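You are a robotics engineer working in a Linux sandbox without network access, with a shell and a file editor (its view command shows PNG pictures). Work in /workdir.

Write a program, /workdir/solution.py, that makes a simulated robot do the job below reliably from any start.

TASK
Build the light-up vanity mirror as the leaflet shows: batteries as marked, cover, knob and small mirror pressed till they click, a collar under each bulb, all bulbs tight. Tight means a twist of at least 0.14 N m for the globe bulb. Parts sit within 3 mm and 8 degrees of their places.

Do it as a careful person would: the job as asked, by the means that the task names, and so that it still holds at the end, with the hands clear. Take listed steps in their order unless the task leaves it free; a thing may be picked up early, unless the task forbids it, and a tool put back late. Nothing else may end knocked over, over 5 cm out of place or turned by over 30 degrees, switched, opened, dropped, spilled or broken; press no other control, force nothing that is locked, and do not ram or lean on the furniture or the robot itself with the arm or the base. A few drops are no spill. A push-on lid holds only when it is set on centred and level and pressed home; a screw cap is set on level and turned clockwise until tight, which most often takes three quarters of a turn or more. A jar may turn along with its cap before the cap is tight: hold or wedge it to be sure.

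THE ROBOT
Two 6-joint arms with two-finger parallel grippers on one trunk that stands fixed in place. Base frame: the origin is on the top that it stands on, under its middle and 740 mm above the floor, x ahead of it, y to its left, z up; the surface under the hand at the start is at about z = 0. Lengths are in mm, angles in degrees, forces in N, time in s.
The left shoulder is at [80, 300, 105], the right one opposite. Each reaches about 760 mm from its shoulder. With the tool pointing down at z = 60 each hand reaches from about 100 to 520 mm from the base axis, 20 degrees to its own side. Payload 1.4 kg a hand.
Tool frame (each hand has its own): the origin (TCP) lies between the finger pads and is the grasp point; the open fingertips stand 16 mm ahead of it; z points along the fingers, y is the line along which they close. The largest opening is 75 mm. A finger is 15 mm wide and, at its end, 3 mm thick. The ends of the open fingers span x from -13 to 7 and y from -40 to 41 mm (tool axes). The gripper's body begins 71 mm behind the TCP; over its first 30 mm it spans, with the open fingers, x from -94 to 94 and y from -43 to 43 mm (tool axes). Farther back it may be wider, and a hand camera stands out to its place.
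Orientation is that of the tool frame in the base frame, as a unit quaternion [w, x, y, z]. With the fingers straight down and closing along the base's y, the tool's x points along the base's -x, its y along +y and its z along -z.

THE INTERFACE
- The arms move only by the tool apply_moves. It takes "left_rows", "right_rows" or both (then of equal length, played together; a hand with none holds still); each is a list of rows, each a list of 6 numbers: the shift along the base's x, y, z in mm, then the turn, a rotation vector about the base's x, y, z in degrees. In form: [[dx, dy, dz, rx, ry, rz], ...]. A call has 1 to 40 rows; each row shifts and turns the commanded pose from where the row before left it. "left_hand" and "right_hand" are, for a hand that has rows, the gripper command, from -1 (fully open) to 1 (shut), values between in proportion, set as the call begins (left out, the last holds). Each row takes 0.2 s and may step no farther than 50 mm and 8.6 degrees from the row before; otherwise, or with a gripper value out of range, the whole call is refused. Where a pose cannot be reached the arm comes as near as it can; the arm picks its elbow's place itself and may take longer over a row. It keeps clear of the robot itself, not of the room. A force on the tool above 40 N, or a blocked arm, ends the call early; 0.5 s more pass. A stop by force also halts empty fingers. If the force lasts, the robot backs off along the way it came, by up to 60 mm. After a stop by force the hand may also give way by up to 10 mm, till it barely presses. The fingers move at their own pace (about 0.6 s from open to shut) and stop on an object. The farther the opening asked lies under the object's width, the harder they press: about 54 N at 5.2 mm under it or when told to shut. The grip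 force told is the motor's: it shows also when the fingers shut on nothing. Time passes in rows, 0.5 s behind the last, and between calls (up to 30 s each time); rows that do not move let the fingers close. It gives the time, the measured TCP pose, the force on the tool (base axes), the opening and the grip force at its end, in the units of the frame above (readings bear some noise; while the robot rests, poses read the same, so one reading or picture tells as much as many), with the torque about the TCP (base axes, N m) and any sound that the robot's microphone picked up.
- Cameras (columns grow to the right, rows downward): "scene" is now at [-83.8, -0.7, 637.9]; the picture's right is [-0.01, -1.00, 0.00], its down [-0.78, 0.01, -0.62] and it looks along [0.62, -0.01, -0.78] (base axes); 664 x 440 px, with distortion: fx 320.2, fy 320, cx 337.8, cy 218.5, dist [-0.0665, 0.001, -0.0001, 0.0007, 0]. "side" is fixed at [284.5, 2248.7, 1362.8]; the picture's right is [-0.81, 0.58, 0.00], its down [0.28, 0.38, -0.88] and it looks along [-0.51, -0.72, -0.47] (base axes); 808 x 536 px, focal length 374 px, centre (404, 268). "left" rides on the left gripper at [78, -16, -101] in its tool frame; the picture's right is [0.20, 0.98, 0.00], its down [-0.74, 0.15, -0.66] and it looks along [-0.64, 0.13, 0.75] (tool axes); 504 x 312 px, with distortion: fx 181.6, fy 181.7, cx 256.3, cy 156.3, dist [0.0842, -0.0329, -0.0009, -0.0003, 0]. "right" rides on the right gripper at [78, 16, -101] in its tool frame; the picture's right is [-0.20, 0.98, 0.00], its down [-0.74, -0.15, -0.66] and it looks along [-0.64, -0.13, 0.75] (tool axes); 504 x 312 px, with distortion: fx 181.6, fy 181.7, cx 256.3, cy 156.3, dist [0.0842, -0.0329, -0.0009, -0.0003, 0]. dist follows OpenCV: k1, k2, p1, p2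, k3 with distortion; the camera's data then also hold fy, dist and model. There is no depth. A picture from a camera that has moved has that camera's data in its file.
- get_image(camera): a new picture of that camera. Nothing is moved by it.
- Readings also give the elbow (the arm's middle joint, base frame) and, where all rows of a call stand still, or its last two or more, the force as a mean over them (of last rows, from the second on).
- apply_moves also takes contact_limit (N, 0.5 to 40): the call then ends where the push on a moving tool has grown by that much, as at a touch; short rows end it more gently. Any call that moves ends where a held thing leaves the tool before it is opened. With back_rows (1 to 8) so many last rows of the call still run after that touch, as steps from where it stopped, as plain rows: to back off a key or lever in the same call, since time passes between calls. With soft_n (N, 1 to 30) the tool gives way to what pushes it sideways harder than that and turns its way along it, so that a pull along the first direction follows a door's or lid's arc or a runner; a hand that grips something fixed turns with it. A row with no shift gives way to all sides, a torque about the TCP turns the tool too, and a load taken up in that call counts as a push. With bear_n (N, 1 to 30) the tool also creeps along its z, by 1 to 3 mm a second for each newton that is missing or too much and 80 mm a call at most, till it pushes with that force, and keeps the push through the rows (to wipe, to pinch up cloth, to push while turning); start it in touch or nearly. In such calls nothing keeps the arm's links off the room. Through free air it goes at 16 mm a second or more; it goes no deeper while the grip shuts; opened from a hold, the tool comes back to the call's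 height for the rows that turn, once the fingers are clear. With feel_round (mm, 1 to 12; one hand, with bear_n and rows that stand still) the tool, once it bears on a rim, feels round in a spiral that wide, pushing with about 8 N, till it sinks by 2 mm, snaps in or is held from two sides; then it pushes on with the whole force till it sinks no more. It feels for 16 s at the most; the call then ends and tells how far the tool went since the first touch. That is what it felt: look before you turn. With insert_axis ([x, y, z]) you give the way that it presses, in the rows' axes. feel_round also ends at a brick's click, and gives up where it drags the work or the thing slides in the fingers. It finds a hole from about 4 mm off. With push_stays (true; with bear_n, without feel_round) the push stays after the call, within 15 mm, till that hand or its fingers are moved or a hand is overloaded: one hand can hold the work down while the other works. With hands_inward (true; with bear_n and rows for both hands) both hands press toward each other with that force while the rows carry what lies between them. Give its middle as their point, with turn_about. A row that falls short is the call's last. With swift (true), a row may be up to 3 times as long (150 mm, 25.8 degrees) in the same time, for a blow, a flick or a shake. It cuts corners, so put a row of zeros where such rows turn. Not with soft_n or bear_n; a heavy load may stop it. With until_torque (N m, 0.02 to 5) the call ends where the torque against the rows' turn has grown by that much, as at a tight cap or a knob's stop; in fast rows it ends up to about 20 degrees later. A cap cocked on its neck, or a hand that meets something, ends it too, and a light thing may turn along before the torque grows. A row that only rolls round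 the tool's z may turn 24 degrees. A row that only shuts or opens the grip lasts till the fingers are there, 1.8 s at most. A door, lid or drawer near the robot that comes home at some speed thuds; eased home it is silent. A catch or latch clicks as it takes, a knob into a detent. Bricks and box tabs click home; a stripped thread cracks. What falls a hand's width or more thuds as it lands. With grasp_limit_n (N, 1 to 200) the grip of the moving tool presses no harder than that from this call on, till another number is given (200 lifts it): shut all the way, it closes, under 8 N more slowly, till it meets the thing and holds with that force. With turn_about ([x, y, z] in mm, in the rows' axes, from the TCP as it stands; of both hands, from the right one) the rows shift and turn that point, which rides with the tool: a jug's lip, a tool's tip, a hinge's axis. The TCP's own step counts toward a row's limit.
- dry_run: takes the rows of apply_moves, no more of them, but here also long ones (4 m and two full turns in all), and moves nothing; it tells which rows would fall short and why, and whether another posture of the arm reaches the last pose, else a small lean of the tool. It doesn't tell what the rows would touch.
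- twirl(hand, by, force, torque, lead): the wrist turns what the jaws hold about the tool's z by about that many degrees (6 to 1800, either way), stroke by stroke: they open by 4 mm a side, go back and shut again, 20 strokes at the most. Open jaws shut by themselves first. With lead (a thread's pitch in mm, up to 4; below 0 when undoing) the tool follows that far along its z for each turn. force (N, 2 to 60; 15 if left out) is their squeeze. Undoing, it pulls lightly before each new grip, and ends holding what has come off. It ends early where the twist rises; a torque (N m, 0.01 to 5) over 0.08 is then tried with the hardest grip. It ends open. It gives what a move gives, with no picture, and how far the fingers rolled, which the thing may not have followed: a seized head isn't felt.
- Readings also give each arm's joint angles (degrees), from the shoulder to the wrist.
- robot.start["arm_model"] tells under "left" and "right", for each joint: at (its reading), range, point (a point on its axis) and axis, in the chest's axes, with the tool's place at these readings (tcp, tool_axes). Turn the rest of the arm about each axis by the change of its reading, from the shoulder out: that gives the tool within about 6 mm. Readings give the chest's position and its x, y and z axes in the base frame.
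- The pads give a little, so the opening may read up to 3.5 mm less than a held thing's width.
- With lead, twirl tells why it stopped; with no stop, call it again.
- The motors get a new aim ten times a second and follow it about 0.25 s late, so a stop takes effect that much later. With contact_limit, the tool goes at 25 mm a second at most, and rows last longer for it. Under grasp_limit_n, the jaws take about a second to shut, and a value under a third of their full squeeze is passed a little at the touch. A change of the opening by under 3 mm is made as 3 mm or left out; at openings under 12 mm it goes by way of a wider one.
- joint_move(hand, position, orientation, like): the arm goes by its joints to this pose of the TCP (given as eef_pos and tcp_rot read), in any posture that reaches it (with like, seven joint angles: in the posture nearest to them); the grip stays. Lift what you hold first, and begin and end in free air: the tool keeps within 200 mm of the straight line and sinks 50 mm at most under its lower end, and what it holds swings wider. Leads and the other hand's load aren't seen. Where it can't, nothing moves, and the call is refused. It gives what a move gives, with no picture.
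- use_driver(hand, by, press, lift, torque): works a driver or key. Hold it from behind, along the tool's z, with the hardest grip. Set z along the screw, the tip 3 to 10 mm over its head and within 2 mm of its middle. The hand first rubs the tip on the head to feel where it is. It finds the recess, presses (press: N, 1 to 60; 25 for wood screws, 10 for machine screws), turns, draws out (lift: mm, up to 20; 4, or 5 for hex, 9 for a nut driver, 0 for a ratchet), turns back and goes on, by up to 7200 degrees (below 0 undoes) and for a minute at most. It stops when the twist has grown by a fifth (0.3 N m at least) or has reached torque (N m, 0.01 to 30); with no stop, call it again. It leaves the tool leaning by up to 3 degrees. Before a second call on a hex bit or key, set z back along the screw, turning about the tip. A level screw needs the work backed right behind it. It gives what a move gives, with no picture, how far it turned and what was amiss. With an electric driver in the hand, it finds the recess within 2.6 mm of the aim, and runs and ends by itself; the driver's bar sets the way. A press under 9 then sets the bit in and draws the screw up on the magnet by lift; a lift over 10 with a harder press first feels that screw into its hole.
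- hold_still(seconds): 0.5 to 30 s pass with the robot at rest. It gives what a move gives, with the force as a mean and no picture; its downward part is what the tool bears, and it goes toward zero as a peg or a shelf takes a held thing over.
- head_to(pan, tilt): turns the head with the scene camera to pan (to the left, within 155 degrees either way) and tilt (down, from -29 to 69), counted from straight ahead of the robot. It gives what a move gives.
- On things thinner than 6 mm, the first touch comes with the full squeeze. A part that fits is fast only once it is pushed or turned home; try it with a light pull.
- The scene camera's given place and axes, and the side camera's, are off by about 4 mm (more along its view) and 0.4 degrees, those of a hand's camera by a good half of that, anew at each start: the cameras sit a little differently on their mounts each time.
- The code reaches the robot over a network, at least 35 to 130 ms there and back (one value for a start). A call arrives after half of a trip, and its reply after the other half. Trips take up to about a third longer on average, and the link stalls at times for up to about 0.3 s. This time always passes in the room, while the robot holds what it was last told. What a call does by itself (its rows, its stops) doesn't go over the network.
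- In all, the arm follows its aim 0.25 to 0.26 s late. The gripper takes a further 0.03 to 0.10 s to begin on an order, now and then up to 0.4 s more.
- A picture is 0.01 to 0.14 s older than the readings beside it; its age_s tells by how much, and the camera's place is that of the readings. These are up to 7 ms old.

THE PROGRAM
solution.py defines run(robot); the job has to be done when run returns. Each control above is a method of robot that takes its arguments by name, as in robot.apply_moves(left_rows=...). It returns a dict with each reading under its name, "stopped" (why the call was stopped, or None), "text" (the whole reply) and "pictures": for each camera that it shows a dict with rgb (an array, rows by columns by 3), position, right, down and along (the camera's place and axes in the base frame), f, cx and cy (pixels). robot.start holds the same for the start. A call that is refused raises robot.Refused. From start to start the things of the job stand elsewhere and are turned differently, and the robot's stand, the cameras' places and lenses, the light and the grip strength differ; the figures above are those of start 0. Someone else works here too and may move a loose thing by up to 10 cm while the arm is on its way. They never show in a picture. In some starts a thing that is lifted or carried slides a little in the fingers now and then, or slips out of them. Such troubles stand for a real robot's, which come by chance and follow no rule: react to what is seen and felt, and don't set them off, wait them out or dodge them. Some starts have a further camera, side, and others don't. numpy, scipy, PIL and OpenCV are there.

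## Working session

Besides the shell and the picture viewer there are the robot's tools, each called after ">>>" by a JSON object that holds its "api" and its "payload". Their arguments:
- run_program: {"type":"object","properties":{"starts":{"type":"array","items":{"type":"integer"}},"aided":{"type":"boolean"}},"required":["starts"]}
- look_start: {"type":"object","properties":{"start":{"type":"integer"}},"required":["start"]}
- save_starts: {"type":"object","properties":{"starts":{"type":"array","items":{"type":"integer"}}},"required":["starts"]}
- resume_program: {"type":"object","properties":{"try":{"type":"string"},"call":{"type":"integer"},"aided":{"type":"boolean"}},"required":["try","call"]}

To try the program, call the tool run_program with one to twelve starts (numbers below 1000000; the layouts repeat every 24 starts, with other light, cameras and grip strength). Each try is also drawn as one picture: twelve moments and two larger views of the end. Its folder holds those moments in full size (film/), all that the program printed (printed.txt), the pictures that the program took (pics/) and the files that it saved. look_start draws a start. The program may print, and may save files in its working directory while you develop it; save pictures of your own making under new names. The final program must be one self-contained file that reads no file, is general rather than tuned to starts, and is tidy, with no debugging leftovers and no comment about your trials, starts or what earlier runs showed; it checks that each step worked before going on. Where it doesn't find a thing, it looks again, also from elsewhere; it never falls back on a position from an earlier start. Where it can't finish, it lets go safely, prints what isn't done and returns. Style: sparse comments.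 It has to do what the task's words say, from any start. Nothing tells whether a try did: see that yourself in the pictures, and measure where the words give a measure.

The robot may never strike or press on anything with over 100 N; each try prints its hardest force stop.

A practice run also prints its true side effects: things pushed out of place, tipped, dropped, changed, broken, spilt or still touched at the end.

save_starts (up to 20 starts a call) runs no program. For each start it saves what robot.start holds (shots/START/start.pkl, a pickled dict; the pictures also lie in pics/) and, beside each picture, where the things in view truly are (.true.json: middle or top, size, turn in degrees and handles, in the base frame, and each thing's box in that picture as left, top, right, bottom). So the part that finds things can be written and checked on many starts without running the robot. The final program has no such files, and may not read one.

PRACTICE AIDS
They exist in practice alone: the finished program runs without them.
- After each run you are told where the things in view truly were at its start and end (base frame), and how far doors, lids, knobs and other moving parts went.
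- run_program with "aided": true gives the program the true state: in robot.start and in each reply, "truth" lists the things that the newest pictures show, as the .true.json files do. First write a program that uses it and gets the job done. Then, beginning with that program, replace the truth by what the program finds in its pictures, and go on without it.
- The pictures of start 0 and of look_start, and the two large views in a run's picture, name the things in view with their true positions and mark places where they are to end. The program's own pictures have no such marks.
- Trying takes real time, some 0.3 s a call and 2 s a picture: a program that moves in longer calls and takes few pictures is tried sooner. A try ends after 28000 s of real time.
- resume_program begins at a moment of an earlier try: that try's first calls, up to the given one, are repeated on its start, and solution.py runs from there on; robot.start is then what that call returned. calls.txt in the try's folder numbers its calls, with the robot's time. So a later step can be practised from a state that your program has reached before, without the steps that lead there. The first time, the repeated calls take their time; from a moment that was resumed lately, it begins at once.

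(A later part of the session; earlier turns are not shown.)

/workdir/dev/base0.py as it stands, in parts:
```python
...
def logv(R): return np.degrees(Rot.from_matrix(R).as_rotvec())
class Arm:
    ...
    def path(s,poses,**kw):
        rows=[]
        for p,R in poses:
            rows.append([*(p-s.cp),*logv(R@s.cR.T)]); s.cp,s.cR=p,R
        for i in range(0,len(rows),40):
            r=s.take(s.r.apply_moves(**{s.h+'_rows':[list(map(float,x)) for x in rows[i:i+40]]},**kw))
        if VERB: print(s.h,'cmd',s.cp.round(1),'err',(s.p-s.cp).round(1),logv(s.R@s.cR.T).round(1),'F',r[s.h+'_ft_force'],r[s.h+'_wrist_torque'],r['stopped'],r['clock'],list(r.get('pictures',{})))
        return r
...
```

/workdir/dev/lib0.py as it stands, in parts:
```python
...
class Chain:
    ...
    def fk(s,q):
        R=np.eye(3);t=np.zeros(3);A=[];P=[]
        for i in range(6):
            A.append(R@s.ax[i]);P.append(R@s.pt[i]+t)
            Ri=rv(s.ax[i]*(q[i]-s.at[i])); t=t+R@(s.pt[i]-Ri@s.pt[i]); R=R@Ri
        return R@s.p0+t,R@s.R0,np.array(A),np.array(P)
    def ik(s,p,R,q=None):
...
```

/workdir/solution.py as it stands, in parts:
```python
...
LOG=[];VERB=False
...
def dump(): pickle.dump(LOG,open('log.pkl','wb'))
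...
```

```bash
cd /workdir; cat > dev/err4.py <<'E'
import sys;sys.path.insert(0,'dev')
from vis0 import *
from scipy.optimize import minimize
from scipy.linalg import block_diag
np.set_printoptions(precision=3,suppress=True,linewidth=220)
D=pickle.load(open('dev/ba2.pkl','rb'))
def grav(c,q):
    p,R,A,P=c.fk(q)
    com=[(P[1]+P[2])/2,(P[2]+P[3])/2,(P[3]+P[4])/2,P[5],p+R@[-40,0,-95]]; ms=[1.47,.98,.47,.4,.75]
    return np.array([sum(m*9.81e-3*np.cross(x-P[i],[0,0,-1])@A[i] for k,(m,x) in enumerate(zip(ms,com)) if k+1>=i) for i in range(6)]),A,P,p
S=[];M={'left':[],'right':[]}
for s in (0,4,5,21):
    st=pickle.load(open(f'shots/{s}/start.pkl','rb'))
    for h in ('left','right'):
        c=Chain(st['arm_model'][h],np.array([0,0,105.])); Ts=[];ys=[];Cs=[];Js=[];taus=[];ers=[]
        for d in D:
            if d['s']!=s or d['e']['h']!=h or d['n']<120: continue
            e=d['e'];v=d['v'];tau,A,P,p=grav(c,e['q'])
            M[h].append(np.r_[(v.pos-e['p'])@e['R'],logv(e['R'].T@v.Rc)])
            J=np.vstack([np.cross(A,v.pos-P).T*np.pi/180,A.T])
            y=np.r_[d['pos']+d['F']-v.pos,logv(d['Rc']@v.Rc.T)]
            if abs(y[3:]).max()>7: continue
            HE=np.kron(np.eye(2),e['R']); er=c.ik(e['cp'],e['cR'],e['q'])[0]-c.ik(e['p'],e['R'],e['q'])[0]
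            T={'off':J,'het':HE[:,:3],'her':HE[:,3:],'bt':np.eye(6)[:,:3],'br':np.vstack([np.cross(np.eye(3),v.pos-P[0]).T*np.pi/180,np.eye(3)])[:,:2]}
            Ts.append(T);ys.append(y);Cs.append(d['C']);Js.append(J);taus.append(tau);ers.append(er)
        S.append(({k:np.vstack([t[k] for t in Ts]) for k in T},np.concatenate(ys),Cs,Js,np.array(taus),np.array(ers)))
        print(s,h,np.mean(M[h][-10:],0))
for h in M: print(h,np.mean(M[h],0),np.std(M[h],0))
keys=list(T)+['sag','sagw','bl']
def nll(x,mode,show=False):
    s=np.exp(x[:14]);tot=0
    for T,y,Cs,Js,tau,er in S:
        kp=np.radians([80,80,80,s[12],s[12],s[12]]); t0=s[13]*np.array([3,3,3,1,1,1])
        t=tau-kp*er*mode[0]
        b=np.tanh((tau-kp*er*mode[1])/t0)
        T=dict(T);T['sag']=np.vstack([(J*u)[:,:3] for J,u in zip(Js,t)]);T['sagw']=np.vstack([(J*u)[:,3:] for J,u in zip(Js,t)]);T['bl']=np.vstack([J*u for J,u in zip(Js,b)])
        y=y-T['sag'].sum(1)*x[14]-T['sagw'].sum(1)*x[15]-T['bl'].sum(1)*x[16]-T['br'][:,1]*x[17]
        K=sum(a*a*T[k]@T[k].T for k,a in zip(keys,s))+block_diag(*[C*s[8]**2+np.diag([s[9]]*3+[s[10]]*3)**2+J@J.T*s[11]**2 for C,J in zip(Cs,Js)])
        al=np.linalg.solve(K,y);tot+=y@al+np.linalg.slogdet(K)[1]
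        if show: print({k:(a*a*T[k].T@al).round(2).tolist() for k,a in zip(keys,s) if k in('sag','sagw','bl')})
    return tot
for mode in [(0,0),(1,1),(0,1)]:
    o=minimize(nll,np.r_[np.log([1.2,1.6,.15,6,.5,.05,.2,.1,1.4,.05,.05,.03,10,.05]),0,0,0,0],args=(mode,),method='L-BFGS-B',bounds=[(-5,5)]*18)
    print(mode,o.fun,dict(zip(keys+['C','t','r','j','kp','t0'],np.exp(o.x).round(3).tolist())),o.x[14:])
    if mode==(1,1): nll(o.x,mode,True)
E
python3 dev/err4.py
```

```text
0 left [  78.168  -15.944 -100.051  -34.345  -27.954   74.64 ]
0 right [  78.001   15.377 -100.237  -29.52   -36.162   96.789]
4 left [ 78.125 -16.298 -99.788 -34.376 -27.984  74.787]
4 right [  79.135   16.519 -101.273  -29.473  -36.335   96.904]
5 left [  77.996  -16.244 -100.036  -34.351  -27.95    74.728]
5 right [  78.955   15.803 -101.121  -29.504  -36.306   96.877]
21 left [ 78.196 -16.155 -99.668 -34.389 -27.922  74.626]
21 right [  79.346   15.388 -100.729  -29.568  -36.232   96.733]
left [ 78.115 -16.179 -99.91  -34.359 -27.949  74.702] [0.229 0.294 0.23  0.065 0.057 0.081]
right [  78.767   15.61  -100.823  -29.529  -36.244   96.81 ] [0.812 0.881 0.522 0.069 0.078 0.08 ]
(0, 0) -14.28961028089276 {'off': 1.236, 'het': 1.664, 'her': 0.134, 'bt': 6.022, 'br': 0.205, 'sag': 0.024, 'sagw': 0.007, 'bl': 0.007, 'C': 1.507, 't': 0.007, 'r': 0.072, 'j': 0.067, 'kp': 10.0, 't0': 0.114} [ 0.055  0.222  0.175 -0.912]
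(1, 1) -171.57149544662587 {'off': 1.233, 'het': 1.684, 'her': 0.135, 'bt': 6.007, 'br': 0.188, 'sag': 0.022, 'sagw': 0.007, 'bl': 0.044, 'C': 1.601, 't': 0.052, 'r': 0.06, 'j': 0.025, 'kp': 6.052, 't0': 0.109} [ 0.042  0.233  0.135 -0.91 ]
{'sag': [0.0, 0.01, -0.02], 'sagw': [-0.0, 0.0, -0.0], 'bl': [0.03, -0.0, 0.0, -0.0, 0.03, -0.0]}
{'sag': [-0.01, 0.03, -0.01], 'sagw': [0.0, 0.0, 0.0], 'bl': [-0.05, 0.0, -0.0, -0.01, -0.02, 0.01]}
{'sag': [-0.0, 0.02, -0.01], 'sagw': [-0.0, -0.0, 0.0], 'bl': [-0.02, 0.0, -0.0, -0.05, 0.0, 0.05]}
{'sag': [-0.0, 0.02, -0.01], 'sagw': [0.0, -0.0, -0.0], 'bl': [-0.04, -0.0, -0.0, -0.0, -0.02, -0.01]}
{'sag': [0.01, -0.01, -0.03], 'sagw': [0.0, 0.0, -0.0], 'bl': [0.04, 0.0, 0.0, 0.0, 0.05, -0.03]}
{'sag': [0.0, 0.0, -0.0], 'sagw': [0.0, -0.0, -0.0], 'bl': [0.0, -0.0, 0.0, 0.05, -0.02, -0.0]}
{'sag': [-0.0, 0.02, -0.01], 'sagw': [-0.0, 0.0, -0.0], 'bl': [-0.01, -0.0, 0.0, -0.0, 0.04, -0.01]}
{'sag': [0.0, 0.02, -0.01], 'sagw': [-0.0, -0.0, -0.0], 'bl': [0.02, -0.0, -0.0, -0.0, -0.0, -0.01]}
(0, 1) -171.0400543098821 {'off': 1.24, 'het': 1.693, 'her': 0.135, 'bt': 5.965, 'br': 0.191, 'sag': 0.015, 'sagw': 0.007, 'bl': 0.046, 'C': 1.605, 't': 0.122, 'r': 0.059, 'j': 0.025, 'kp': 6.643, 't0': 0.132} [ 0.058  0.224  0.162 -0.916]
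```

```bash
mkdir -p /workdir/src; cd /workdir; cat > src/a_geom.py <<'E'
import itertools

import cv2
import numpy as np
from scipy.spatial.transform import Rotation

X, Y, Z = np.eye(3)
norm = np.linalg.norm


# ---------------------------------------------------------------- geometry

def unit(v):
    return v / np.maximum(norm(v, axis=-1, keepdims=True), 1e-9)


def pose(p=(0, 0, 0), R=np.eye(3)):
    p, R = np.asarray(p, float), np.asarray(R, float)
    T = np.zeros(np.broadcast_shapes(p.shape[:-1], R.shape[:-2]) + (4, 4))
    T[..., :3, :3], T[..., :3, 3], T[..., 3, 3] = R, p, 1
    return T


def turn(axis, degrees):
    v = np.radians(np.asarray(degrees, float))[..., None] * np.asarray(axis, float)
    R = Rotation.from_rotvec(v.reshape(-1, 3)).as_matrix()
    return pose(R=R.reshape(v.shape[:-1] + (3, 3)))


def inv(T):
    R = np.swapaxes(T[..., :3, :3], -1, -2)
    return pose(-np.einsum('...ij,...j->...i', R, T[..., :3, 3]), R)


def apply(T, points):
    return np.asarray(points, float) @ np.swapaxes(T[..., :3, :3], -1, -2) + T[..., None, :3, 3]


def gap(A, B):
    """Shift and turn (base axes) that take pose B to pose A."""
    spin = Rotation.from_matrix(A[:3, :3] @ B[:3, :3].T).as_rotvec(degrees=True)
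    return np.r_[A[:3, 3] - B[:3, 3], spin]


def moved(T, step):
    return pose(T[:3, 3] + step[:3], turn(step[3:], 1)[:3, :3] @ T[:3, :3])


def raised(T, height):
    return pose(np.multiply.outer(height, Z)) @ T


def angle(a, b):
    return np.degrees(np.arccos(np.clip((unit(a) * unit(b)).sum(-1), -1, 1)))


def heading(v):
    return np.degrees(np.arctan2(v[..., 1], v[..., 0]))


def wrap(degrees):
    return (degrees + 180) % 360 - 180


def along(p, axis):
    """A pose at p whose z is the given axis."""
    z = unit(np.asarray(axis, float))
    y = unit(np.cross(z, X if abs(z[2]) > .9 else Z))
    return pose(p, np.c_[np.cross(y, z), y, z])


# -------------------------------------------------------------- kinematics

CHAIN = [((0, 0, 0), Z), ((20, 0, 105), Y), ((0, 0, 264), Y), ((245, 0, 60), Y),
         ((74, 0, 0), Z), ((0, 0, 0), X)]
AXES = np.array([axis for _, axis in CHAIN])
FLANGE = pose((166.3, 0, -44), [[0, 0, 1], [0, 1, 0], [-1, 0, 0]])
LOW = np.array([-145, -88, -70, -88, -88, -118.])
HIGH = np.array([145, 118, 85, 88, 88, 118.])
MASSES = [(1, 1.47, (0, 0, 132)), (2, .98, (122, 0, 30)), (3, .47, (37, 0, 0)),
          (4, .4, (40, 0, 0)), (5, .75, (71, 0, -4))]


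def links(a):
    """Frames of the six joints and of the tool, in the arm's own base."""
    a = np.asarray(a, float)
    T, frames = np.eye(4), []
    for i, (offset, axis) in enumerate(CHAIN):
        T = T @ pose(offset) @ turn(axis, a[..., i])
        frames.append(T)
    return np.stack(frames + [T @ FLANGE], -3)


def forward(a):
    return links(a)[..., 6, :, :]


def inverse(T):
    """Joint angles for tool poses; NaN where the arm is too short."""
    T = T @ inv(FLANGE)
    w = T[..., :3, 3]
    a1 = heading(w)
    M = (turn(Z, -a1) @ T)[..., :3, :3]
    pitch = np.arctan2(-M[..., 2, 0], M[..., 0, 0]) % (2 * np.pi)
    pitch = np.where(pitch > 1.25 * np.pi, pitch - 2 * np.pi, pitch)
    a5 = np.arcsin(np.clip(M[..., 1, 0], -1, 1))
    a6 = np.arctan2(-M[..., 1, 2], M[..., 1, 1])
    r = np.hypot(w[..., 0], w[..., 1]) - 20 - 74 * np.cos(pitch)
    h = w[..., 2] - 105 + 74 * np.sin(pitch)
    upper, fore = 264, np.hypot(245, 60)
    c = (r * r + h * h - upper ** 2 - fore ** 2) / (2 * upper * fore)
    bend = np.arccos(np.where(abs(c) <= 1, c, np.nan))
    a2 = np.arctan2(r, h) - np.arctan2(fore * np.sin(bend), upper + fore * np.cos(bend))
    a3 = bend - np.arctan2(245, 60)
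    return np.stack([a1, *np.degrees([a2, a3, pitch - a2 - a3, a5, a6])], -1)


def jacobian(a):
    """Tool shift (mm) and turn (degrees) for a degree of each joint."""
    F = links(a)
    axes = np.einsum('kij,kj->ki', F[:6, :3, :3], AXES)
    return np.vstack([np.radians(np.cross(axes, F[6, :3, 3] - F[:6, :3, 3])).T, axes.T])


def weight_torque(a):
    F = links(a)
    axes = np.einsum('kij,kj->ki', F[:6, :3, :3], AXES)
    torque = np.zeros(6)
    for link, mass, centre in MASSES:
        lever = apply(F[link], [centre]) - F[:link + 1, :3, 3]
        torque[:link + 1] += mass * 9.81e-3 * (np.cross(lever, -Z) * axes[:link + 1]).sum(1)
    return torque
E
cat > dev/t1.py <<'E'
import sys,pickle; sys.path.insert(0,'src')
from a_geom import *
np.set_printoptions(precision=3,suppress=True,linewidth=220)
for s in (0,4,5,21):
    st=pickle.load(open(f'shots/{s}/start.pkl','rb'))
    L=pickle.load(open(f'runs/006_start{s}/log.pkl','rb'))
    for h,sg in (('left',-1),('right',1)):
        m=st['arm_model'][h]; base=np.r_[m['point'][0][:2],0]
        cv=lambda q:np.array([sg*q[0],q[1],q[2]-90,q[3],-sg*(q[4]-90),sg*q[5]])
        T0=pose(np.array(m['tcp'])+[0,0,105]-base,np.array(m['tool_axes']).T)
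        e0=inverse(T0)-cv(np.array(m['at'])[[0,1,3,4,5,6]])
        P=st['pictures'][h]; C=pose(P['position']-base,np.c_[P['right'],P['down'],P['along']]); M=inv(T0)@C
        E=[];E2=[]
        for l in L:
            if l['h']!=h: continue
            E.append(inverse(pose(l['p']-base,l['R']))-cv(l['q']))
            P=l['r']['pictures'][h]; C=pose(P['position']-base,np.c_[P['right'],P['down'],P['along']])
            E2.append(inverse(C@inv(M))-cv(l['q']))
        print(s,h,base,e0,M[:3,3],'\n  ',np.mean(E,0),np.std(E,0),'\n  ',np.mean(E2,0),np.std(E2,0))
print(M)
E
python3 dev/t1.py
```

```text
0 left [ 60. 300.   0.] [-0.004 -0.006 -0.007  0.01   0.001 -0.002] [ 77.917 -16.015 -99.951] 
   [-0.003 -0.007 -0.    -0.003 -0.023  0.003] [0.03  0.06  0.061 0.054 0.091 0.071] 
   [ 0.034 -0.027  0.001  0.039 -0.023  0.044] [0.085 0.054 0.069 0.07  0.067 0.088]
0 right [  60. -300.    0.] [-0.012  0.007 -0.029  0.016  0.001 -0.   ] [  76.853   15.925 -100.737] 
   [-0.009 -0.008 -0.014  0.005  0.003  0.02 ] [0.026 0.058 0.084 0.068 0.061 0.059] 
   [-0.245  0.042  0.024 -0.022  0.159 -0.223] [0.22  0.17  0.205 0.134 0.149 0.212]
4 left [ 60. 300.   0.] [-0.009  0.017 -0.035  0.024  0.003 -0.007] [ 78.154 -16.473 -99.778] 
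   [-0.013  0.048 -0.035  0.032  0.007  0.009] [0.05  0.053 0.052 0.062 0.055 0.075] 
   [-0.038  0.039  0.004  0.022  0.013 -0.021] [0.069 0.081 0.089 0.075 0.039 0.064]
4 right [  60. -300.    0.] [-0.005  0.01  -0.014  0.008 -0.003 -0.   ] [  79.033   14.624 -100.532] 
   [-0.006  0.009 -0.029  0.04   0.008  0.01 ] [0.041 0.056 0.061 0.06  0.06  0.041] 
   [ 0.108 -0.341  0.27   0.042 -0.072  0.143] [0.203 0.293 0.473 0.221 0.105 0.173]
5 left [ 60. 300.   0.] [ 0.011 -0.01  -0.     0.006  0.005  0.009] [  78.169  -16.404 -100.087] 
   [ 0.022  0.007 -0.04   0.027 -0.015 -0.001] [0.045 0.049 0.078 0.077 0.067 0.069] 
   [ 0.024  0.007 -0.021  0.019  0.008  0.025] [0.046 0.059 0.1   0.08  0.02  0.043]
5 right [  60. -300.    0.] [ 0.003  0.001 -0.006  0.009  0.005 -0.001] [  78.441   15.017 -100.529] 
   [-0.012 -0.002 -0.009  0.     0.012  0.014] [0.049 0.033 0.054 0.044 0.067 0.064] 
   [-0.028 -0.251  0.139  0.064  0.01  -0.012] [0.069 0.215 0.239 0.094 0.026 0.075]
21 left [ 60. 300.   0.] [-0.005 -0.001 -0.023  0.019 -0.007  0.   ] [ 77.913 -16.422 -99.855] 
   [-0.004 -0.006 -0.005  0.002  0.008 -0.011] [0.042 0.07  0.083 0.083 0.057 0.066] 
   [ 0.02  -0.007  0.039 -0.009  0.032  0.039] [0.063 0.068 0.097 0.044 0.04  0.057]
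21 right [  60. -300.    0.] [ 0.006  0.01  -0.027  0.009  0.005  0.003] [  77.301   14.695 -100.648] 
   [-0.016  0.024 -0.058  0.056 -0.002  0.002] [0.045 0.058 0.078 0.052 0.054 0.062] 
   [-0.231 -0.354  0.432 -0.077  0.11  -0.205] [0.232 0.19  0.352 0.241 0.123 0.208]
[[  -0.201   -0.739   -0.643   77.301]
 [   0.979   -0.152   -0.132   14.695]
 [  -0.      -0.657    0.754 -100.648]
 [   0.       0.       0.       1.   ]]
```

```bash
cd /workdir; cat > src/b_arm.py <<'E'


# -------------------------------------------------------------------- arms

STIFFNESS = np.radians([80, 80, 80, 10, 10, 10])
FRICTION = np.array([.3, .6, .6, .55, .45, .4])
HOME = np.array([0, -25, 5, 70, 0, 0.])
# Joint offsets, compliance, backlash, base shift, base tilt, camera shift, camera turn.
ERROR_MEAN = np.r_[[0] * 6, [.05] * 3, [.23] * 3, [.14] * 6, 0, 0, 0, 0, -.7, [0] * 6]
ERROR_SD = np.r_[[1.5] * 6, [.022] * 3, [.05] * 3, [.045] * 6, 8, 3, 2, .25, .45, [2] * 3, [.18] * 3]


class Trouble(Exception):
    pass


class Arm:
    """One arm. Angles and poses are true ones, corrected by the estimated errors."""

    def __init__(self, robot, name, errors):
        self.robot, self.name, self.errors = robot, name, errors
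        side = 1 if name == 'right' else -1
        self.signs = np.array([side, 1, 1, 1, -side, side])
        model, chest = robot.start['arm_model'][name], robot.start['chest position']
        self.foot = pose(np.add(model['point'][0], chest) * [1, 1, 0])
        shot = robot.start['pictures'][name]
        eye = pose(shot['position'], Rotation.from_matrix(
            np.c_[shot['right'], shot['down'], shot['along']]).as_matrix())
        self.lens = [shot[k] for k in ('f', 'fy', 'cx', 'cy', 'dist')]
        self.size = shot['rgb'].shape[:2]
        self.take(robot.start)
        self.command = self.read.copy()
        self.given_mount = inv(self.foot @ forward(self.read)) @ eye

    def take(self, reply):
        self.reply = reply
        get = lambda key: np.array(reply[f'{self.name}_{key}'], float)
        a = (get('joint angles')[[0, 1, 3, 4, 5, 6]] - [0, 0, 90, 0, 90, 0]) * self.signs
        T = pose(get('eef_pos'), Rotation.from_quat(np.roll(get('tcp_rot'), -1)).as_matrix())
        J = jacobian(a)
        self.read = a + np.linalg.solve(J.T @ J + np.eye(6), J.T @ gap(T, self.foot @ forward(a)))
        self.opening = float(get('opening'))

    def twist(self, torque, errors):
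        slack = np.tanh(torque / [.33, .33, .33, .11, .11, .11])
        return errors[:6] + errors[6:12] * torque + errors[12:18] * slack

    def base(self, errors=None):
        errors = self.errors if errors is None else errors
        return moved(self.foot, np.r_[errors[18:23], 0])

    def mount(self, errors=None):
        errors = self.errors if errors is None else errors
        return moved(self.given_mount, errors[23:29])

    def state(self):
        """Read angles and the torque that the joints carry."""
        return self.read, weight_torque(self.read + self.errors[:6]) - self.effort()

    def effort(self):
        return STIFFNESS * (self.command - self.read)

    def angles(self):
        read, torque = self.state()
        return read + self.twist(torque, self.errors)

    def tool(self, a=None):
        return self.base() @ forward(self.angles() if a is None else a)

    def camera(self, state, errors):
        a = state[0] + self.twist(state[1], errors)
        return self.base(errors) @ forward(a) @ self.mount(errors)

    def solve(self, T):
        return inverse(inv(self.base()) @ T)

    def margin(self, a):
        read = a - self.errors[:6]
        return np.nan_to_num(np.minimum(read - LOW, HIGH - read).min(-1), nan=-99)

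    def aim(self, a, lead=0, push=None):
        """The command that holds the joints at a against friction and an outer force."""
        effort = STIFFNESS * lead
        if push is not None:
            effort = effort + np.degrees(jacobian(a)[:3].T @ push) / 1000
        command = a - self.twist(weight_torque(a) - effort, self.errors) + effort / STIFFNESS
        return np.clip(command, LOW + .3, HIGH - .3)

    def send(self, commands, **options):
        rows = []
        for command in commands:
            rows.append(gap(forward(command), forward(self.command)).tolist())
            self.command = command
        for i in range(0, len(rows), 40):
            self.take(self.robot.apply_moves(**{f'{self.name}_rows': rows[i:i + 40]}, **options))
            if self.reply['stopped']:
                return False
        return True

    def glide(self, route, step=32, spin=7, push=None, rest=0, **options):
        """Pass through joint angles, slowing at the end and leading the friction."""
        route = np.vstack([self.angles(), route])
        T = forward(route)
        sizes = [max(norm(g[:3]) / step, norm(g[3:]) / spin, abs(d).max() / spin)
                 for g, d in zip(map(gap, T[1:], T), np.diff(route, axis=0))]
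        marks = np.r_[0, np.cumsum(np.maximum(sizes, 1e-6))]
        total = marks[-1]
        count = int(np.ceil(total + (2 if total > 2 else 0)))
        while True:
            speed = np.minimum(np.minimum(np.arange(count) + .8, np.arange(count, 0, -1) - .5), 2.2)
            at = np.cumsum(speed) / speed.sum() * total
            path = np.array([np.interp(at, marks, column) for column in route.T]).T
            motion = np.diff(np.vstack([route[0], path]), axis=0)
            leads = FRICTION * np.clip(motion / .03, -1, 1)
            commands = [self.aim(a, lead, push) for a, lead in zip(path, leads)]
            T = forward([self.command] + commands)
            if all(norm(g[:3]) < 49 and norm(g[3:]) < 8.5 for g in map(gap, T[1:], T)):
                return self.send(commands + commands[-1:] * rest, **options)
            count += 1 + count // 8

    def straight(self, T, start=None):
        start = self.tool() if start is None else start
        g = gap(T, start)
        count = int(max(norm(g[:3]) / 12, norm(g[3:]) / 5)) + 1
        return self.solve(np.array([moved(start, g * k / count) for k in range(1, count + 1)]))
E
cat > dev/x1.py <<'E'

import pickle
def run(robot):
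    rng=np.random.default_rng(1); LOG=[]
    DOWN=pose(R=np.diag([-1.,1,-1]))
    arms=[Arm(robot,h,ERROR_MEAN.copy()) for h in ('left','right')]
    def rec(A,tag,tgt):
        r=A.reply; LOG.append(dict(tag=tag,h=A.name,tgt=tgt,cmd=A.command.copy(),read=A.read.copy(),true=A.angles(),F=r[A.name+'_ft_force'],M=r[A.name+'_wrist_torque'],clock=r['clock'],stop=r['stopped']))
    for A in arms:
        A.glide([HOME])
    for A in arms:
        for k in range(12):
            while True:
                T=pose([rng.uniform(200,380),A.foot[1,3]+rng.uniform(-150,150),125])@turn(Z,rng.uniform(-90,90))@DOWN
                if min(A.margin(A.solve(T)),A.margin(A.solve(raised(T,30))))>4: break
            A.glide([A.solve(raised(T,30))]);rec(A,'far',A.solve(raised(T,30)))
            a=A.solve(T)
            A.glide(A.straight(T),step=8);rec(A,'near',a)
            if k%2:
                for i in range(4):
                    e=a-A.angles(); A.send([A.aim(a,FRICTION*np.where(abs(e)>.06,np.sign(e),0))]);rec(A,f'fix{i}',a)
            else:
                A.send([A.aim(a,FRICTION*s*(-1)**i) for i,s in enumerate(np.r_[np.repeat(np.linspace(2.4,1,8),1),0])]);rec(A,'dither',a)
                A.send([A.aim(a,FRICTION*s*(-1)**(i//2)) for i,s in enumerate(np.r_[np.repeat(np.linspace(1.8,1,6),2),0])]);rec(A,'dither2',a)
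            T=raised(T,-8);a=A.solve(T)
            A.glide(A.straight(T),step=2);rec(A,'down',a)
            A.send([A.command]*2);rec(A,'wait',a)
            A.send([A.aim(a)]*2);rec(A,'neutral',a)
        A.glide([HOME])
    pickle.dump(LOG,open('log.pkl','wb'))
E
cat src/a_geom.py src/b_arm.py dev/x1.py > solution.py
```

```text
(no output)
```

>>> {"api": "run_program", "payload": {"starts": [0,5,21], "aided": true}}

```text
start 0: the program crashed; ended at 11 s after 5 calls; force stops 0; side effects: none; picture: runs/009_start0/film.png
truly, at the start (base frame, mm): bulb collar middle [201.0, 398.0, 17.0], turned 180.0 degrees; bulb collar middle [307.0, 410.0, 17.0], turned -89.0 degrees; bulb collar middle [408.0, 375.0, 17.0], turned -135.0 degrees; bulb collar middle [250.0, -248.0, 17.0], turned -90.0 degrees; bulb collar middle [345.0, -224.0, 17.0], turned -96.0 degrees; bulb collar middle [420.0, -248.0, 17.0], turned -90.0 degrees; globe bulb middle [172.0, 198.0, 16.0], turned -32.0 degrees; globe bulb middle [478.0, 317.0, 25.0], turned -104.0 degrees; globe bulb middle [420.0, 310.0, 44.0], turned -90.0 degrees; globe bulb middle [450.0, -377.0, 21.0], turned -100.0 degrees; globe bulb middle [502.0, -255.0, 25.0], turned -39.0 degrees; globe bulb middle [420.0, -170.0, 44.0], turned -90.0 degrees; battery middle [232.0, -385.0, 12.0], turned -77.0 degrees; battery middle [281.0, -323.0, 15.0], turned -90.0 degrees; battery middle [322.0, -402.0, 7.0], turned 29.0 degrees; battery cover middle [393.0, 493.0, 18.0], turned 3.0 degrees
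truly, at the end (base frame, mm): bulb collar middle [201.0, 398.0, 17.0], turned 180.0 degrees; bulb collar middle [307.0, 410.0, 17.0], turned -89.0 degrees; bulb collar middle [408.0, 375.0, 17.0], turned -135.0 degrees; bulb collar middle [250.0, -248.0, 17.0], turned -90.0 degrees; bulb collar middle [345.0, -224.0, 17.0], turned -96.0 degrees; bulb collar middle [420.0, -248.0, 17.0], turned -90.0 degrees; globe bulb middle [172.0, 198.0, 16.0], turned -32.0 degrees; globe bulb middle [478.0, 317.0, 25.0], turned -104.0 degrees; globe bulb middle [420.0, 310.0, 44.0], turned -90.0 degrees; globe bulb middle [450.0, -377.0, 21.0], turned -100.0 degrees; globe bulb middle [502.0, -255.0, 25.0], turned -39.0 degrees; globe bulb middle [420.0, -170.0, 44.0], turned -90.0 degrees; battery middle [232.0, -385.0, 12.0], turned -77.0 degrees; battery middle [281.0, -323.0, 15.0], turned -90.0 degrees; battery middle [322.0, -402.0, 7.0], turned 29.0 degrees; battery cover middle [393.0, 493.0, 18.0], turned 3.0 degrees
Traceback (most recent call last):
  File "solution.py", line 280, in run
    A.send([A.aim(a,FRICTION*s*(-1)**i) for i,s in enumerate(np.r_[np.repeat(np.linspace(2.4,1,8),1),0])]);rec(A,'dither',a)
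    ~~~~~~^^^^^^^^^^^^^^^^^^^^^^^^^^^^^^^^^^^^^^^^^^^^^^^^^^^^^^^^^^^^^^^^^^^^^^^^^^^^^^^^^^^^^^^^^^^^^^^^
  File "solution.py", line 227, in send
    self.take(self.robot.apply_moves(**{f'{self.name}_rows': rows[i:i + 40]}, **options))
              ~~~~~~~~~~~~~~~~~~~~~~^^^^^^^^^^^^^^^^^^^^^^^^^^^^^^^^^^^^^^^^^^^^^^^^^^^^
Refused: row 2 steps farther than a row can; nothing moved

start 5: the program crashed; ended at 11 s after 5 calls; force stops 0; side effects: none; picture: runs/009_start5/film.png
truly, at the start (base frame, mm): bulb collar middle [335.0, 338.0, 17.0], turned -90.0 degrees; bulb collar middle [420.0, 338.0, 17.0], turned -90.0 degrees; bulb collar middle [230.0, -264.0, 17.0], turned 2.0 degrees; bulb collar middle [315.0, -282.0, 17.0], turned -108.0 degrees; bulb collar middle [420.0, -298.0, 17.0], turned -90.0 degrees; globe bulb middle [250.0, 260.0, 44.0], turned -90.0 degrees; globe bulb middle [508.0, 319.0, 25.0], turned 57.0 degrees; globe bulb middle [417.0, 216.0, 32.0], turned -150.0 degrees; globe bulb middle [342.0, -175.0, 25.0], turned 177.0 degrees; globe bulb middle [488.0, -252.0, 25.0], turned 149.0 degrees; globe bulb middle [546.0, -388.0, 25.0], turned -91.0 degrees; battery middle [385.0, -471.0, 7.0], turned -174.0 degrees; battery middle [281.0, -373.0, 15.0], turned -90.0 degrees; battery middle [327.0, -373.0, 15.0], turned -90.0 degrees; battery cover middle [368.0, 436.0, 18.0], turned -154.0 degrees; magnifying mirror middle [403.0, -393.0, 15.0], turned 10.0 degrees
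truly, at the end (base frame, mm): bulb collar middle [181.0, 406.0, 13.0], turned -92.0 degrees; bulb collar middle [335.0, 338.0, 17.0], turned -90.0 degrees; bulb collar middle [420.0, 338.0, 17.0], turned -90.0 degrees; bulb collar middle [230.0, -264.0, 17.0], turned 2.0 degrees; bulb collar middle [315.0, -282.0, 17.0], turned -108.0 degrees; bulb collar middle [420.0, -298.0, 17.0], turned -90.0 degrees; globe bulb middle [250.0, 260.0, 44.0], turned -90.0 degrees; globe bulb middle [508.0, 319.0, 25.0], turned 57.0 degrees; globe bulb middle [417.0, 216.0, 32.0], turned -150.0 degrees; globe bulb middle [342.0, -175.0, 25.0], turned 177.0 degrees; globe bulb middle [488.0, -252.0, 25.0], turned 149.0 degrees; globe bulb middle [546.0, -388.0, 25.0], turned -91.0 degrees; battery middle [385.0, -471.0, 7.0], turned -174.0 degrees; battery middle [281.0, -373.0, 15.0], turned -90.0 degrees; battery middle [327.0, -373.0, 15.0], turned -90.0 degrees; battery cover middle [368.0, 436.0, 18.0], turned -154.0 degrees
Traceback (most recent call last):
  File "solution.py", line 280, in run
    A.send([A.aim(a,FRICTION*s*(-1)**i) for i,s in enumerate(np.r_[np.repeat(np.linspace(2.4,1,8),1),0])]);rec(A,'dither',a)
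    ~~~~~~^^^^^^^^^^^^^^^^^^^^^^^^^^^^^^^^^^^^^^^^^^^^^^^^^^^^^^^^^^^^^^^^^^^^^^^^^^^^^^^^^^^^^^^^^^^^^^^^
  File "solution.py", line 227, in send
    self.take(self.robot.apply_moves(**{f'{self.name}_rows': rows[i:i + 40]}, **options))
              ~~~~~~~~~~~~~~~~~~~~~~^^^^^^^^^^^^^^^^^^^^^^^^^^^^^^^^^^^^^^^^^^^^^^^^^^^^
Refused: row 2 steps farther than a row can; nothing moved

start 21: the program crashed; ended at 11 s after 5 calls; force stops 0; side effects: none; picture: runs/009_start21/film.png
truly, at the start (base frame, mm): bulb collar middle [263.0, 353.0, 17.0], turned -77.0 degrees; bulb collar middle [487.0, 350.0, 17.0], turned 6.0 degrees; bulb collar middle [383.0, 404.0, 17.0], turned -50.0 degrees; bulb collar middle [249.0, -427.0, 9.0], turned -92.0 degrees; bulb collar middle [335.0, -248.0, 17.0], turned -90.0 degrees; bulb collar middle [422.0, -218.0, 17.0], turned 62.0 degrees; globe bulb middle [172.0, 354.0, 16.0], turned 81.0 degrees; globe bulb middle [408.0, 516.0, 21.0], turned 81.0 degrees; globe bulb middle [375.0, 267.0, 25.0], turned -168.0 degrees; globe bulb middle [250.0, -170.0, 44.0], turned -90.0 degrees; globe bulb middle [335.0, -170.0, 44.0], turned -90.0 degrees; globe bulb middle [472.0, -342.0, 25.0], turned -103.0 degrees; battery middle [225.0, -255.0, 15.0], turned 9.0 degrees; battery middle [229.0, -403.0, 7.0], turned -156.0 degrees; battery middle [327.0, -323.0, 15.0], turned -90.0 degrees; battery cover middle [335.0, 463.0, 18.0], turned 0.0 degrees
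truly, at the end (base frame, mm): bulb collar middle [263.0, 353.0, 17.0], turned -77.0 degrees; bulb collar middle [487.0, 350.0, 17.0], turned 6.0 degrees; bulb collar middle [383.0, 404.0, 17.0], turned -50.0 degrees; bulb collar middle [249.0, -427.0, 9.0], turned -92.0 degrees; bulb collar middle [335.0, -248.0, 17.0], turned -90.0 degrees; bulb collar middle [422.0, -218.0, 17.0], turned 62.0 degrees; globe bulb middle [172.0, 354.0, 16.0], turned 81.0 degrees; globe bulb middle [408.0, 516.0, 21.0], turned 81.0 degrees; globe bulb middle [375.0, 267.0, 25.0], turned -168.0 degrees; globe bulb middle [250.0, -170.0, 44.0], turned -90.0 degrees; globe bulb middle [335.0, -170.0, 44.0], turned -90.0 degrees; globe bulb middle [472.0, -342.0, 25.0], turned -103.0 degrees; battery middle [225.0, -255.0, 15.0], turned 9.0 degrees; battery middle [229.0, -403.0, 7.0], turned -156.0 degrees; battery middle [327.0, -323.0, 15.0], turned -90.0 degrees; battery cover middle [335.0, 463.0, 18.0], turned 0.0 degrees
Traceback (most recent call last):
  File "solution.py", line 280, in run
    A.send([A.aim(a,FRICTION*s*(-1)**i) for i,s in enumerate(np.r_[np.repeat(np.linspace(2.4,1,8),1),0])]);rec(A,'dither',a)
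    ~~~~~~^^^^^^^^^^^^^^^^^^^^^^^^^^^^^^^^^^^^^^^^^^^^^^^^^^^^^^^^^^^^^^^^^^^^^^^^^^^^^^^^^^^^^^^^^^^^^^^^
  File "solution.py", line 227, in send
    self.take(self.robot.apply_moves(**{f'{self.name}_rows': rows[i:i + 40]}, **options))
              ~~~~~~~~~~~~~~~~~~~~~~^^^^^^^^^^^^^^^^^^^^^^^^^^^^^^^^^^^^^^^^^^^^^^^^^^^^
Refused: row 2 steps farther than a row can; nothing moved
```

```bash
cd /workdir; python3 - <<'E'
s=open('src/b_arm.py').read()
s=s.replace("""            rows.append(gap(forward(command), forward(self.command)).tolist())
""","""            row = gap(forward(command), forward(self.command))
            parts = int(max(norm(row[:3]) / 49.5, norm(row[3:]) / 8.5)) + 1
            rows += [(row / parts).tolist()] * parts
""")
open('src/b_arm.py','w').write(s)
s=open('dev/x1.py').read()
s=s.replace("np.linspace(2.4,1,8)","np.linspace(2,.9,8)")
open('dev/x1.py','w').write(s)
E
cat src/a_geom.py src/b_arm.py dev/x1.py > solution.py
```

```text
(no output)
```

>>> {"api": "run_program", "payload": {"starts": [2,7], "aided": true}}

```text
start 2: the program ran to its end; ended at 320 s after 196 calls; force stops 0; side effects: none; picture: runs/010_start2/film.png
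truly, at the start (base frame, mm): bulb collar middle [453.0, 72.0, 17.0], turned 171.0 degrees; bulb collar middle [250.0, -548.0, 17.0], turned -90.0 degrees; bulb collar middle [315.0, -547.0, 17.0], turned -150.0 degrees; bulb collar middle [527.0, -573.0, 17.0], turned -156.0 degrees; globe bulb middle [385.0, 97.0, 25.0], turned 37.0 degrees; globe bulb middle [481.0, 156.0, 25.0], turned 47.0 degrees; globe bulb middle [303.0, -423.0, 25.0], turned 12.0 degrees; globe bulb middle [452.0, -544.0, 25.0], turned -14.0 degrees; globe bulb middle [436.0, -426.0, 32.0], turned -59.0 degrees; battery middle [337.0, -715.0, 7.0], turned 178.0 degrees; battery middle [281.0, -623.0, 15.0], turned -90.0 degrees; battery middle [327.0, -623.0, 15.0], turned -90.0 degrees; battery cover middle [335.0, 163.0, 18.0], turned 0.0 degrees; dimmer knob middle [270.0, -683.0, 12.0], turned 156.0 degrees; magnifying mirror middle [462.0, -685.0, 12.0], turned 22.0 degrees; pink pyjama shorts middle [376.0, -834.0, 34.0], its own corners (two of the hem, then the upper outer ends) [[386.0, -788.0, 1.0], [257.0, -797.0, 1.0], [258.0, -901.0, 5.0], [406.0, -927.0, 2.0]], the middle of its top edge [300.0, -854.0, 1.0], 18% lying open
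truly, at the end (base frame, mm): bulb collar middle [453.0, 72.0, 17.0], turned 171.0 degrees; bulb collar middle [315.0, -547.0, 17.0], turned -150.0 degrees; bulb collar middle [527.0, -573.0, 17.0], turned -156.0 degrees; globe bulb middle [385.0, 97.0, 25.0], turned 37.0 degrees; globe bulb middle [481.0, 156.0, 25.0], turned 47.0 degrees; globe bulb middle [452.0, -544.0, 25.0], turned -14.0 degrees; globe bulb middle [436.0, -426.0, 32.0], turned -59.0 degrees; battery middle [337.0, -715.0, 7.0], turned 178.0 degrees; battery middle [327.0, -623.0, 15.0], turned -90.0 degrees; battery cover middle [335.0, 163.0, 18.0], turned 0.0 degrees; magnifying mirror middle [462.0, -685.0, 12.0], turned 22.0 degrees; mirror frame middle [345.0, -230.0, 29.0], turned -90.0 degrees; craft board middle [450.0, -230.0, 15.0], turned -90.0 degrees; leaflet middle [594.0, -230.0, 141.0], turned -90.0 degrees

start 7: the program ran to its end; ended at 318 s after 196 calls; force stops 0; side effects: none; picture: runs/010_start7/film.png
truly, at the start (base frame, mm): bulb collar middle [497.0, 434.0, 17.0], turned -80.0 degrees; bulb collar middle [399.0, 358.0, 17.0], turned -152.0 degrees; bulb collar middle [270.0, -268.0, 17.0], turned -111.0 degrees; bulb collar middle [335.0, -248.0, 17.0], turned -90.0 degrees; bulb collar middle [529.0, -379.0, 15.0], turned 16.0 degrees; globe bulb middle [180.0, 347.0, 17.0], turned 60.0 degrees; globe bulb middle [375.0, 266.0, 32.0], turned 148.0 degrees; globe bulb middle [518.0, 343.0, 25.0], turned -119.0 degrees; globe bulb middle [525.0, -239.0, 25.0], turned 130.0 degrees; globe bulb middle [335.0, -170.0, 44.0], turned -90.0 degrees; globe bulb middle [420.0, -170.0, 44.0], turned -90.0 degrees; battery middle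 [365.0, -380.0, 7.0], turned 176.0 degrees; battery cover middle [335.0, 463.0, 18.0], turned 0.0 degrees; dimmer knob middle [355.0, -314.0, 16.0], turned 154.0 degrees; magnifying mirror middle [453.0, -247.0, 15.0], turned 78.0 degrees; mirror frame middle [345.0, 70.0, 29.0], turned -90.0 degrees
truly, at the end (base frame, mm): bulb collar middle [497.0, 434.0, 17.0], turned -80.0 degrees; bulb collar middle [399.0, 358.0, 17.0], turned -152.0 degrees; bulb collar middle [270.0, -268.0, 17.0], turned -111.0 degrees; bulb collar middle [335.0, -248.0, 17.0], turned -90.0 degrees; bulb collar middle [529.0, -379.0, 15.0], turned 16.0 degrees; globe bulb middle [180.0, 347.0, 17.0], turned 60.0 degrees; globe bulb middle [375.0, 266.0, 32.0], turned 148.0 degrees; globe bulb middle [518.0, 343.0, 25.0], turned -119.0 degrees; globe bulb middle [525.0, -239.0, 25.0], turned 130.0 degrees; globe bulb middle [335.0, -170.0, 44.0], turned -90.0 degrees; globe bulb middle [420.0, -170.0, 44.0], turned -90.0 degrees; battery middle [365.0, -380.0, 7.0], turned 176.0 degrees; battery cover middle [335.0, 463.0, 18.0], turned 0.0 degrees; magnifying mirror middle [453.0, -247.0, 15.0], turned 78.0 degrees; pink pyjama shorts middle [376.0, -534.0, 34.0], its own corners (two of the hem, then the upper outer ends) [[386.0, -488.0, 1.0], [257.0, -497.0, 1.0], [258.0, -601.0, 5.0], [406.0, -627.0, 2.0]], the middle of its top edge [300.0, -554.0, 1.0], 18% lying open; mirror frame middle [345.0, 70.0, 29.0], turned -90.0 degrees
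```

```bash
cd /workdir; cat > dev/t1.py <<'E'
import sys,pickle
exec(open('src/a_geom.py').read()+open('src/b_arm.py').read())
np.set_printoptions(precision=2,suppress=True,linewidth=220)
for s in (2,7):
    L=pickle.load(open(f'runs/010_start{s}/log.pkl','rb'))
    for tag in dict.fromkeys(l['tag'] for l in L):
        ls=[l for l in L if l['tag']==tag]
        e=np.array([gap(forward(l['true']),forward(l['tgt'])) for l in ls]); j=np.array([l['true']-l['tgt'] for l in ls])
        print(s,tag.ljust(8),'rms',np.sqrt((e**2).mean(0)),'max xy %.2f'%norm(e[:,:2],axis=1).max(),'joint mean',j.mean(0),'sd',j.std(0))
    for h in ('left','right'):
        ls=[l for l in L if l['h']==h]
        tau=np.array([np.degrees(jacobian(l['read'])[:3].T@l['F'])/1000+jacobian(l['read'])[3:].T@l['M'] for l in ls]); d=np.radians([l['read']-l['cmd'] for l in ls])
        print(h,'kp',(tau*d).sum(0)/(d*d).sum(0),'resid',[np.std(tau[:,i]-np.polyval(np.polyfit(d[:,i],tau[:,i],1),d[:,i])).round(2) for i in range(6)],tau.mean(0))
E
python3 dev/t1.py
```

```text
2 far      rms [0.95 1.14 0.9  0.32 0.23 0.18] max xy 2.97 joint mean [-0.05  0.14 -0.05 -0.07 -0.03 -0.11] sd [0.21 0.2  0.29 0.22 0.3  0.21]
2 near     rms [0.99 0.51 1.31 0.18 0.35 0.15] max xy 2.39 joint mean [-0.02  0.2   0.02  0.11  0.05 -0.08] sd [0.13 0.25 0.19 0.17 0.13 0.17]
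2 dither   rms [1.11 0.74 1.12 0.15 0.17 0.33] max xy 2.27 joint mean [ 0.05  0.17 -0.02 -0.12 -0.08 -0.14] sd [0.17 0.19 0.19 0.17 0.11 0.28]
2 dither2  rms [1.38 1.03 1.1  0.2  0.24 0.29] max xy 3.78 joint mean [-0.01  0.3  -0.16 -0.05 -0.17 -0.26] sd [0.23 0.2  0.23 0.33 0.13 0.24]
2 down     rms [0.83 0.81 1.22 0.12 0.24 0.16] max xy 2.16 joint mean [-0.08  0.13  0.09  0.   -0.   -0.06] sd [0.16 0.17 0.19 0.17 0.08 0.2 ]
2 wait     rms [0.84 0.8  1.22 0.12 0.24 0.15] max xy 2.15 joint mean [-0.08  0.12  0.11  0.    0.01 -0.06] sd [0.15 0.16 0.17 0.16 0.08 0.2 ]
2 neutral  rms [0.88 0.71 1.36 0.12 0.24 0.15] max xy 1.71 joint mean [-0.07  0.12  0.14 -0.03  0.   -0.07] sd [0.13 0.17 0.17 0.16 0.08 0.18]
2 fix0     rms [0.73 0.64 1.32 0.12 0.36 0.17] max xy 1.61 joint mean [-0.03  0.21 -0.05  0.09 -0.    0.03] sd [0.15 0.28 0.2  0.14 0.11 0.18]
2 fix1     rms [0.94 0.72 1.15 0.22 0.3  0.14] max xy 2.00 joint mean [-0.04  0.17 -0.04  0.01 -0.01 -0.03] sd [0.16 0.24 0.17 0.19 0.16 0.14]
2 fix2     rms [0.59 0.76 1.07 0.15 0.34 0.2 ] max xy 1.74 joint mean [-0.01  0.2  -0.01  0.08 -0.01 -0.01] sd [0.15 0.21 0.14 0.13 0.17 0.25]
2 fix3     rms [0.69 0.4  0.97 0.12 0.24 0.17] max xy 1.58 joint mean [ 0.02  0.16 -0.04  0.03 -0.03 -0.05] sd [0.13 0.24 0.13 0.09 0.08 0.15]
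left kp [20.15 -3.73 49.78 -1.83 -4.71  6.11] resid [np.float64(0.17), np.float64(0.24), np.float64(0.44), np.float64(0.36), np.float64(0.11), np.float64(0.06)] [-0.01  0.   -0.05 -0.03 -0.01 -0.01]
right kp [ 13.46  -2.68  55.88 -29.26  -2.67   1.02] resid [np.float64(0.14), np.float64(0.24), np.float64(0.46), np.float64(0.34), np.float64(0.11), np.float64(0.07)] [-0.01 -0.   -0.17 -0.15 -0.02 -0.  ]
7 far      rms [0.95 1.47 1.13 0.26 0.25 0.21] max xy 3.48 joint mean [-0.01  0.13  0.01 -0.1  -0.07  0.02] sd [0.26 0.24 0.43 0.31 0.27 0.27]
7 near     rms [1.25 0.78 1.68 0.13 0.36 0.2 ] max xy 2.86 joint mean [ 0.03  0.09  0.22 -0.01 -0.04  0.04] sd [0.22 0.24 0.26 0.25 0.15 0.17]
7 dither   rms [1.16 1.08 1.11 0.2  0.24 0.17] max xy 2.35 joint mean [ 0.11  0.07  0.12 -0.01 -0.09  0.04] sd [0.31 0.23 0.3  0.26 0.15 0.32]
7 dither2  rms [1.02 1.2  1.4  0.16 0.18 0.28] max xy 2.90 joint mean [-0.03  0.03 -0.09  0.05 -0.1  -0.14] sd [0.35 0.18 0.29 0.3  0.12 0.23]
7 down     rms [0.97 0.52 1.33 0.16 0.26 0.15] max xy 2.19 joint mean [ 0.03  0.    0.18 -0.   -0.08  0.03] sd [0.15 0.13 0.23 0.26 0.13 0.14]
7 wait     rms [1.   0.47 1.36 0.16 0.27 0.15] max xy 2.05 joint mean [ 0.04  0.01  0.19  0.   -0.08  0.03] sd [0.14 0.14 0.23 0.26 0.13 0.14]
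7 neutral  rms [1.1  0.61 1.34 0.17 0.26 0.15] max xy 2.20 joint mean [ 0.06  0.    0.21 -0.03 -0.08  0.05] sd [0.2  0.13 0.21 0.21 0.14 0.15]
7 fix0     rms [0.92 0.99 1.21 0.12 0.31 0.19] max xy 1.98 joint mean [ 0.05  0.12  0.07 -0.01 -0.11  0.02] sd [0.23 0.16 0.22 0.15 0.12 0.18]
7 fix1     rms [0.76 0.5  0.88 0.17 0.2  0.21] max xy 1.19 joint mean [ 0.01  0.    0.03 -0.06 -0.04  0.02] sd [0.17 0.19 0.22 0.24 0.17 0.15]
7 fix2     rms [1.   0.79 0.6  0.1  0.23 0.16] max xy 1.90 joint mean [ 0.11  0.01  0.06 -0.02 -0.06  0.05] sd [0.16 0.15 0.16 0.17 0.1  0.1 ]
7 fix3     rms [1.   0.59 0.81 0.14 0.32 0.14] max xy 1.82 joint mean [-0.    0.06  0.09 -0.02 -0.03 -0.01] sd [0.17 0.15 0.15 0.26 0.11 0.19]
left kp [ 8.46 -0.63 38.58  0.34  0.3   5.12] resid [np.float64(0.13), np.float64(0.22), np.float64(0.5), np.float64(0.37), np.float64(0.1), np.float64(0.06)] [-0.02  0.02 -0.03 -0.02 -0.01 -0.  ]
right kp [12.66 -3.09 46.2  -8.81  0.5   4.5 ] resid [np.float64(0.16), np.float64(0.25), np.float64(0.52), np.float64(0.41), np.float64(0.13), np.float64(0.07)] [ 0.    0.02 -0.04 -0.04 -0.01  0.  ]
```

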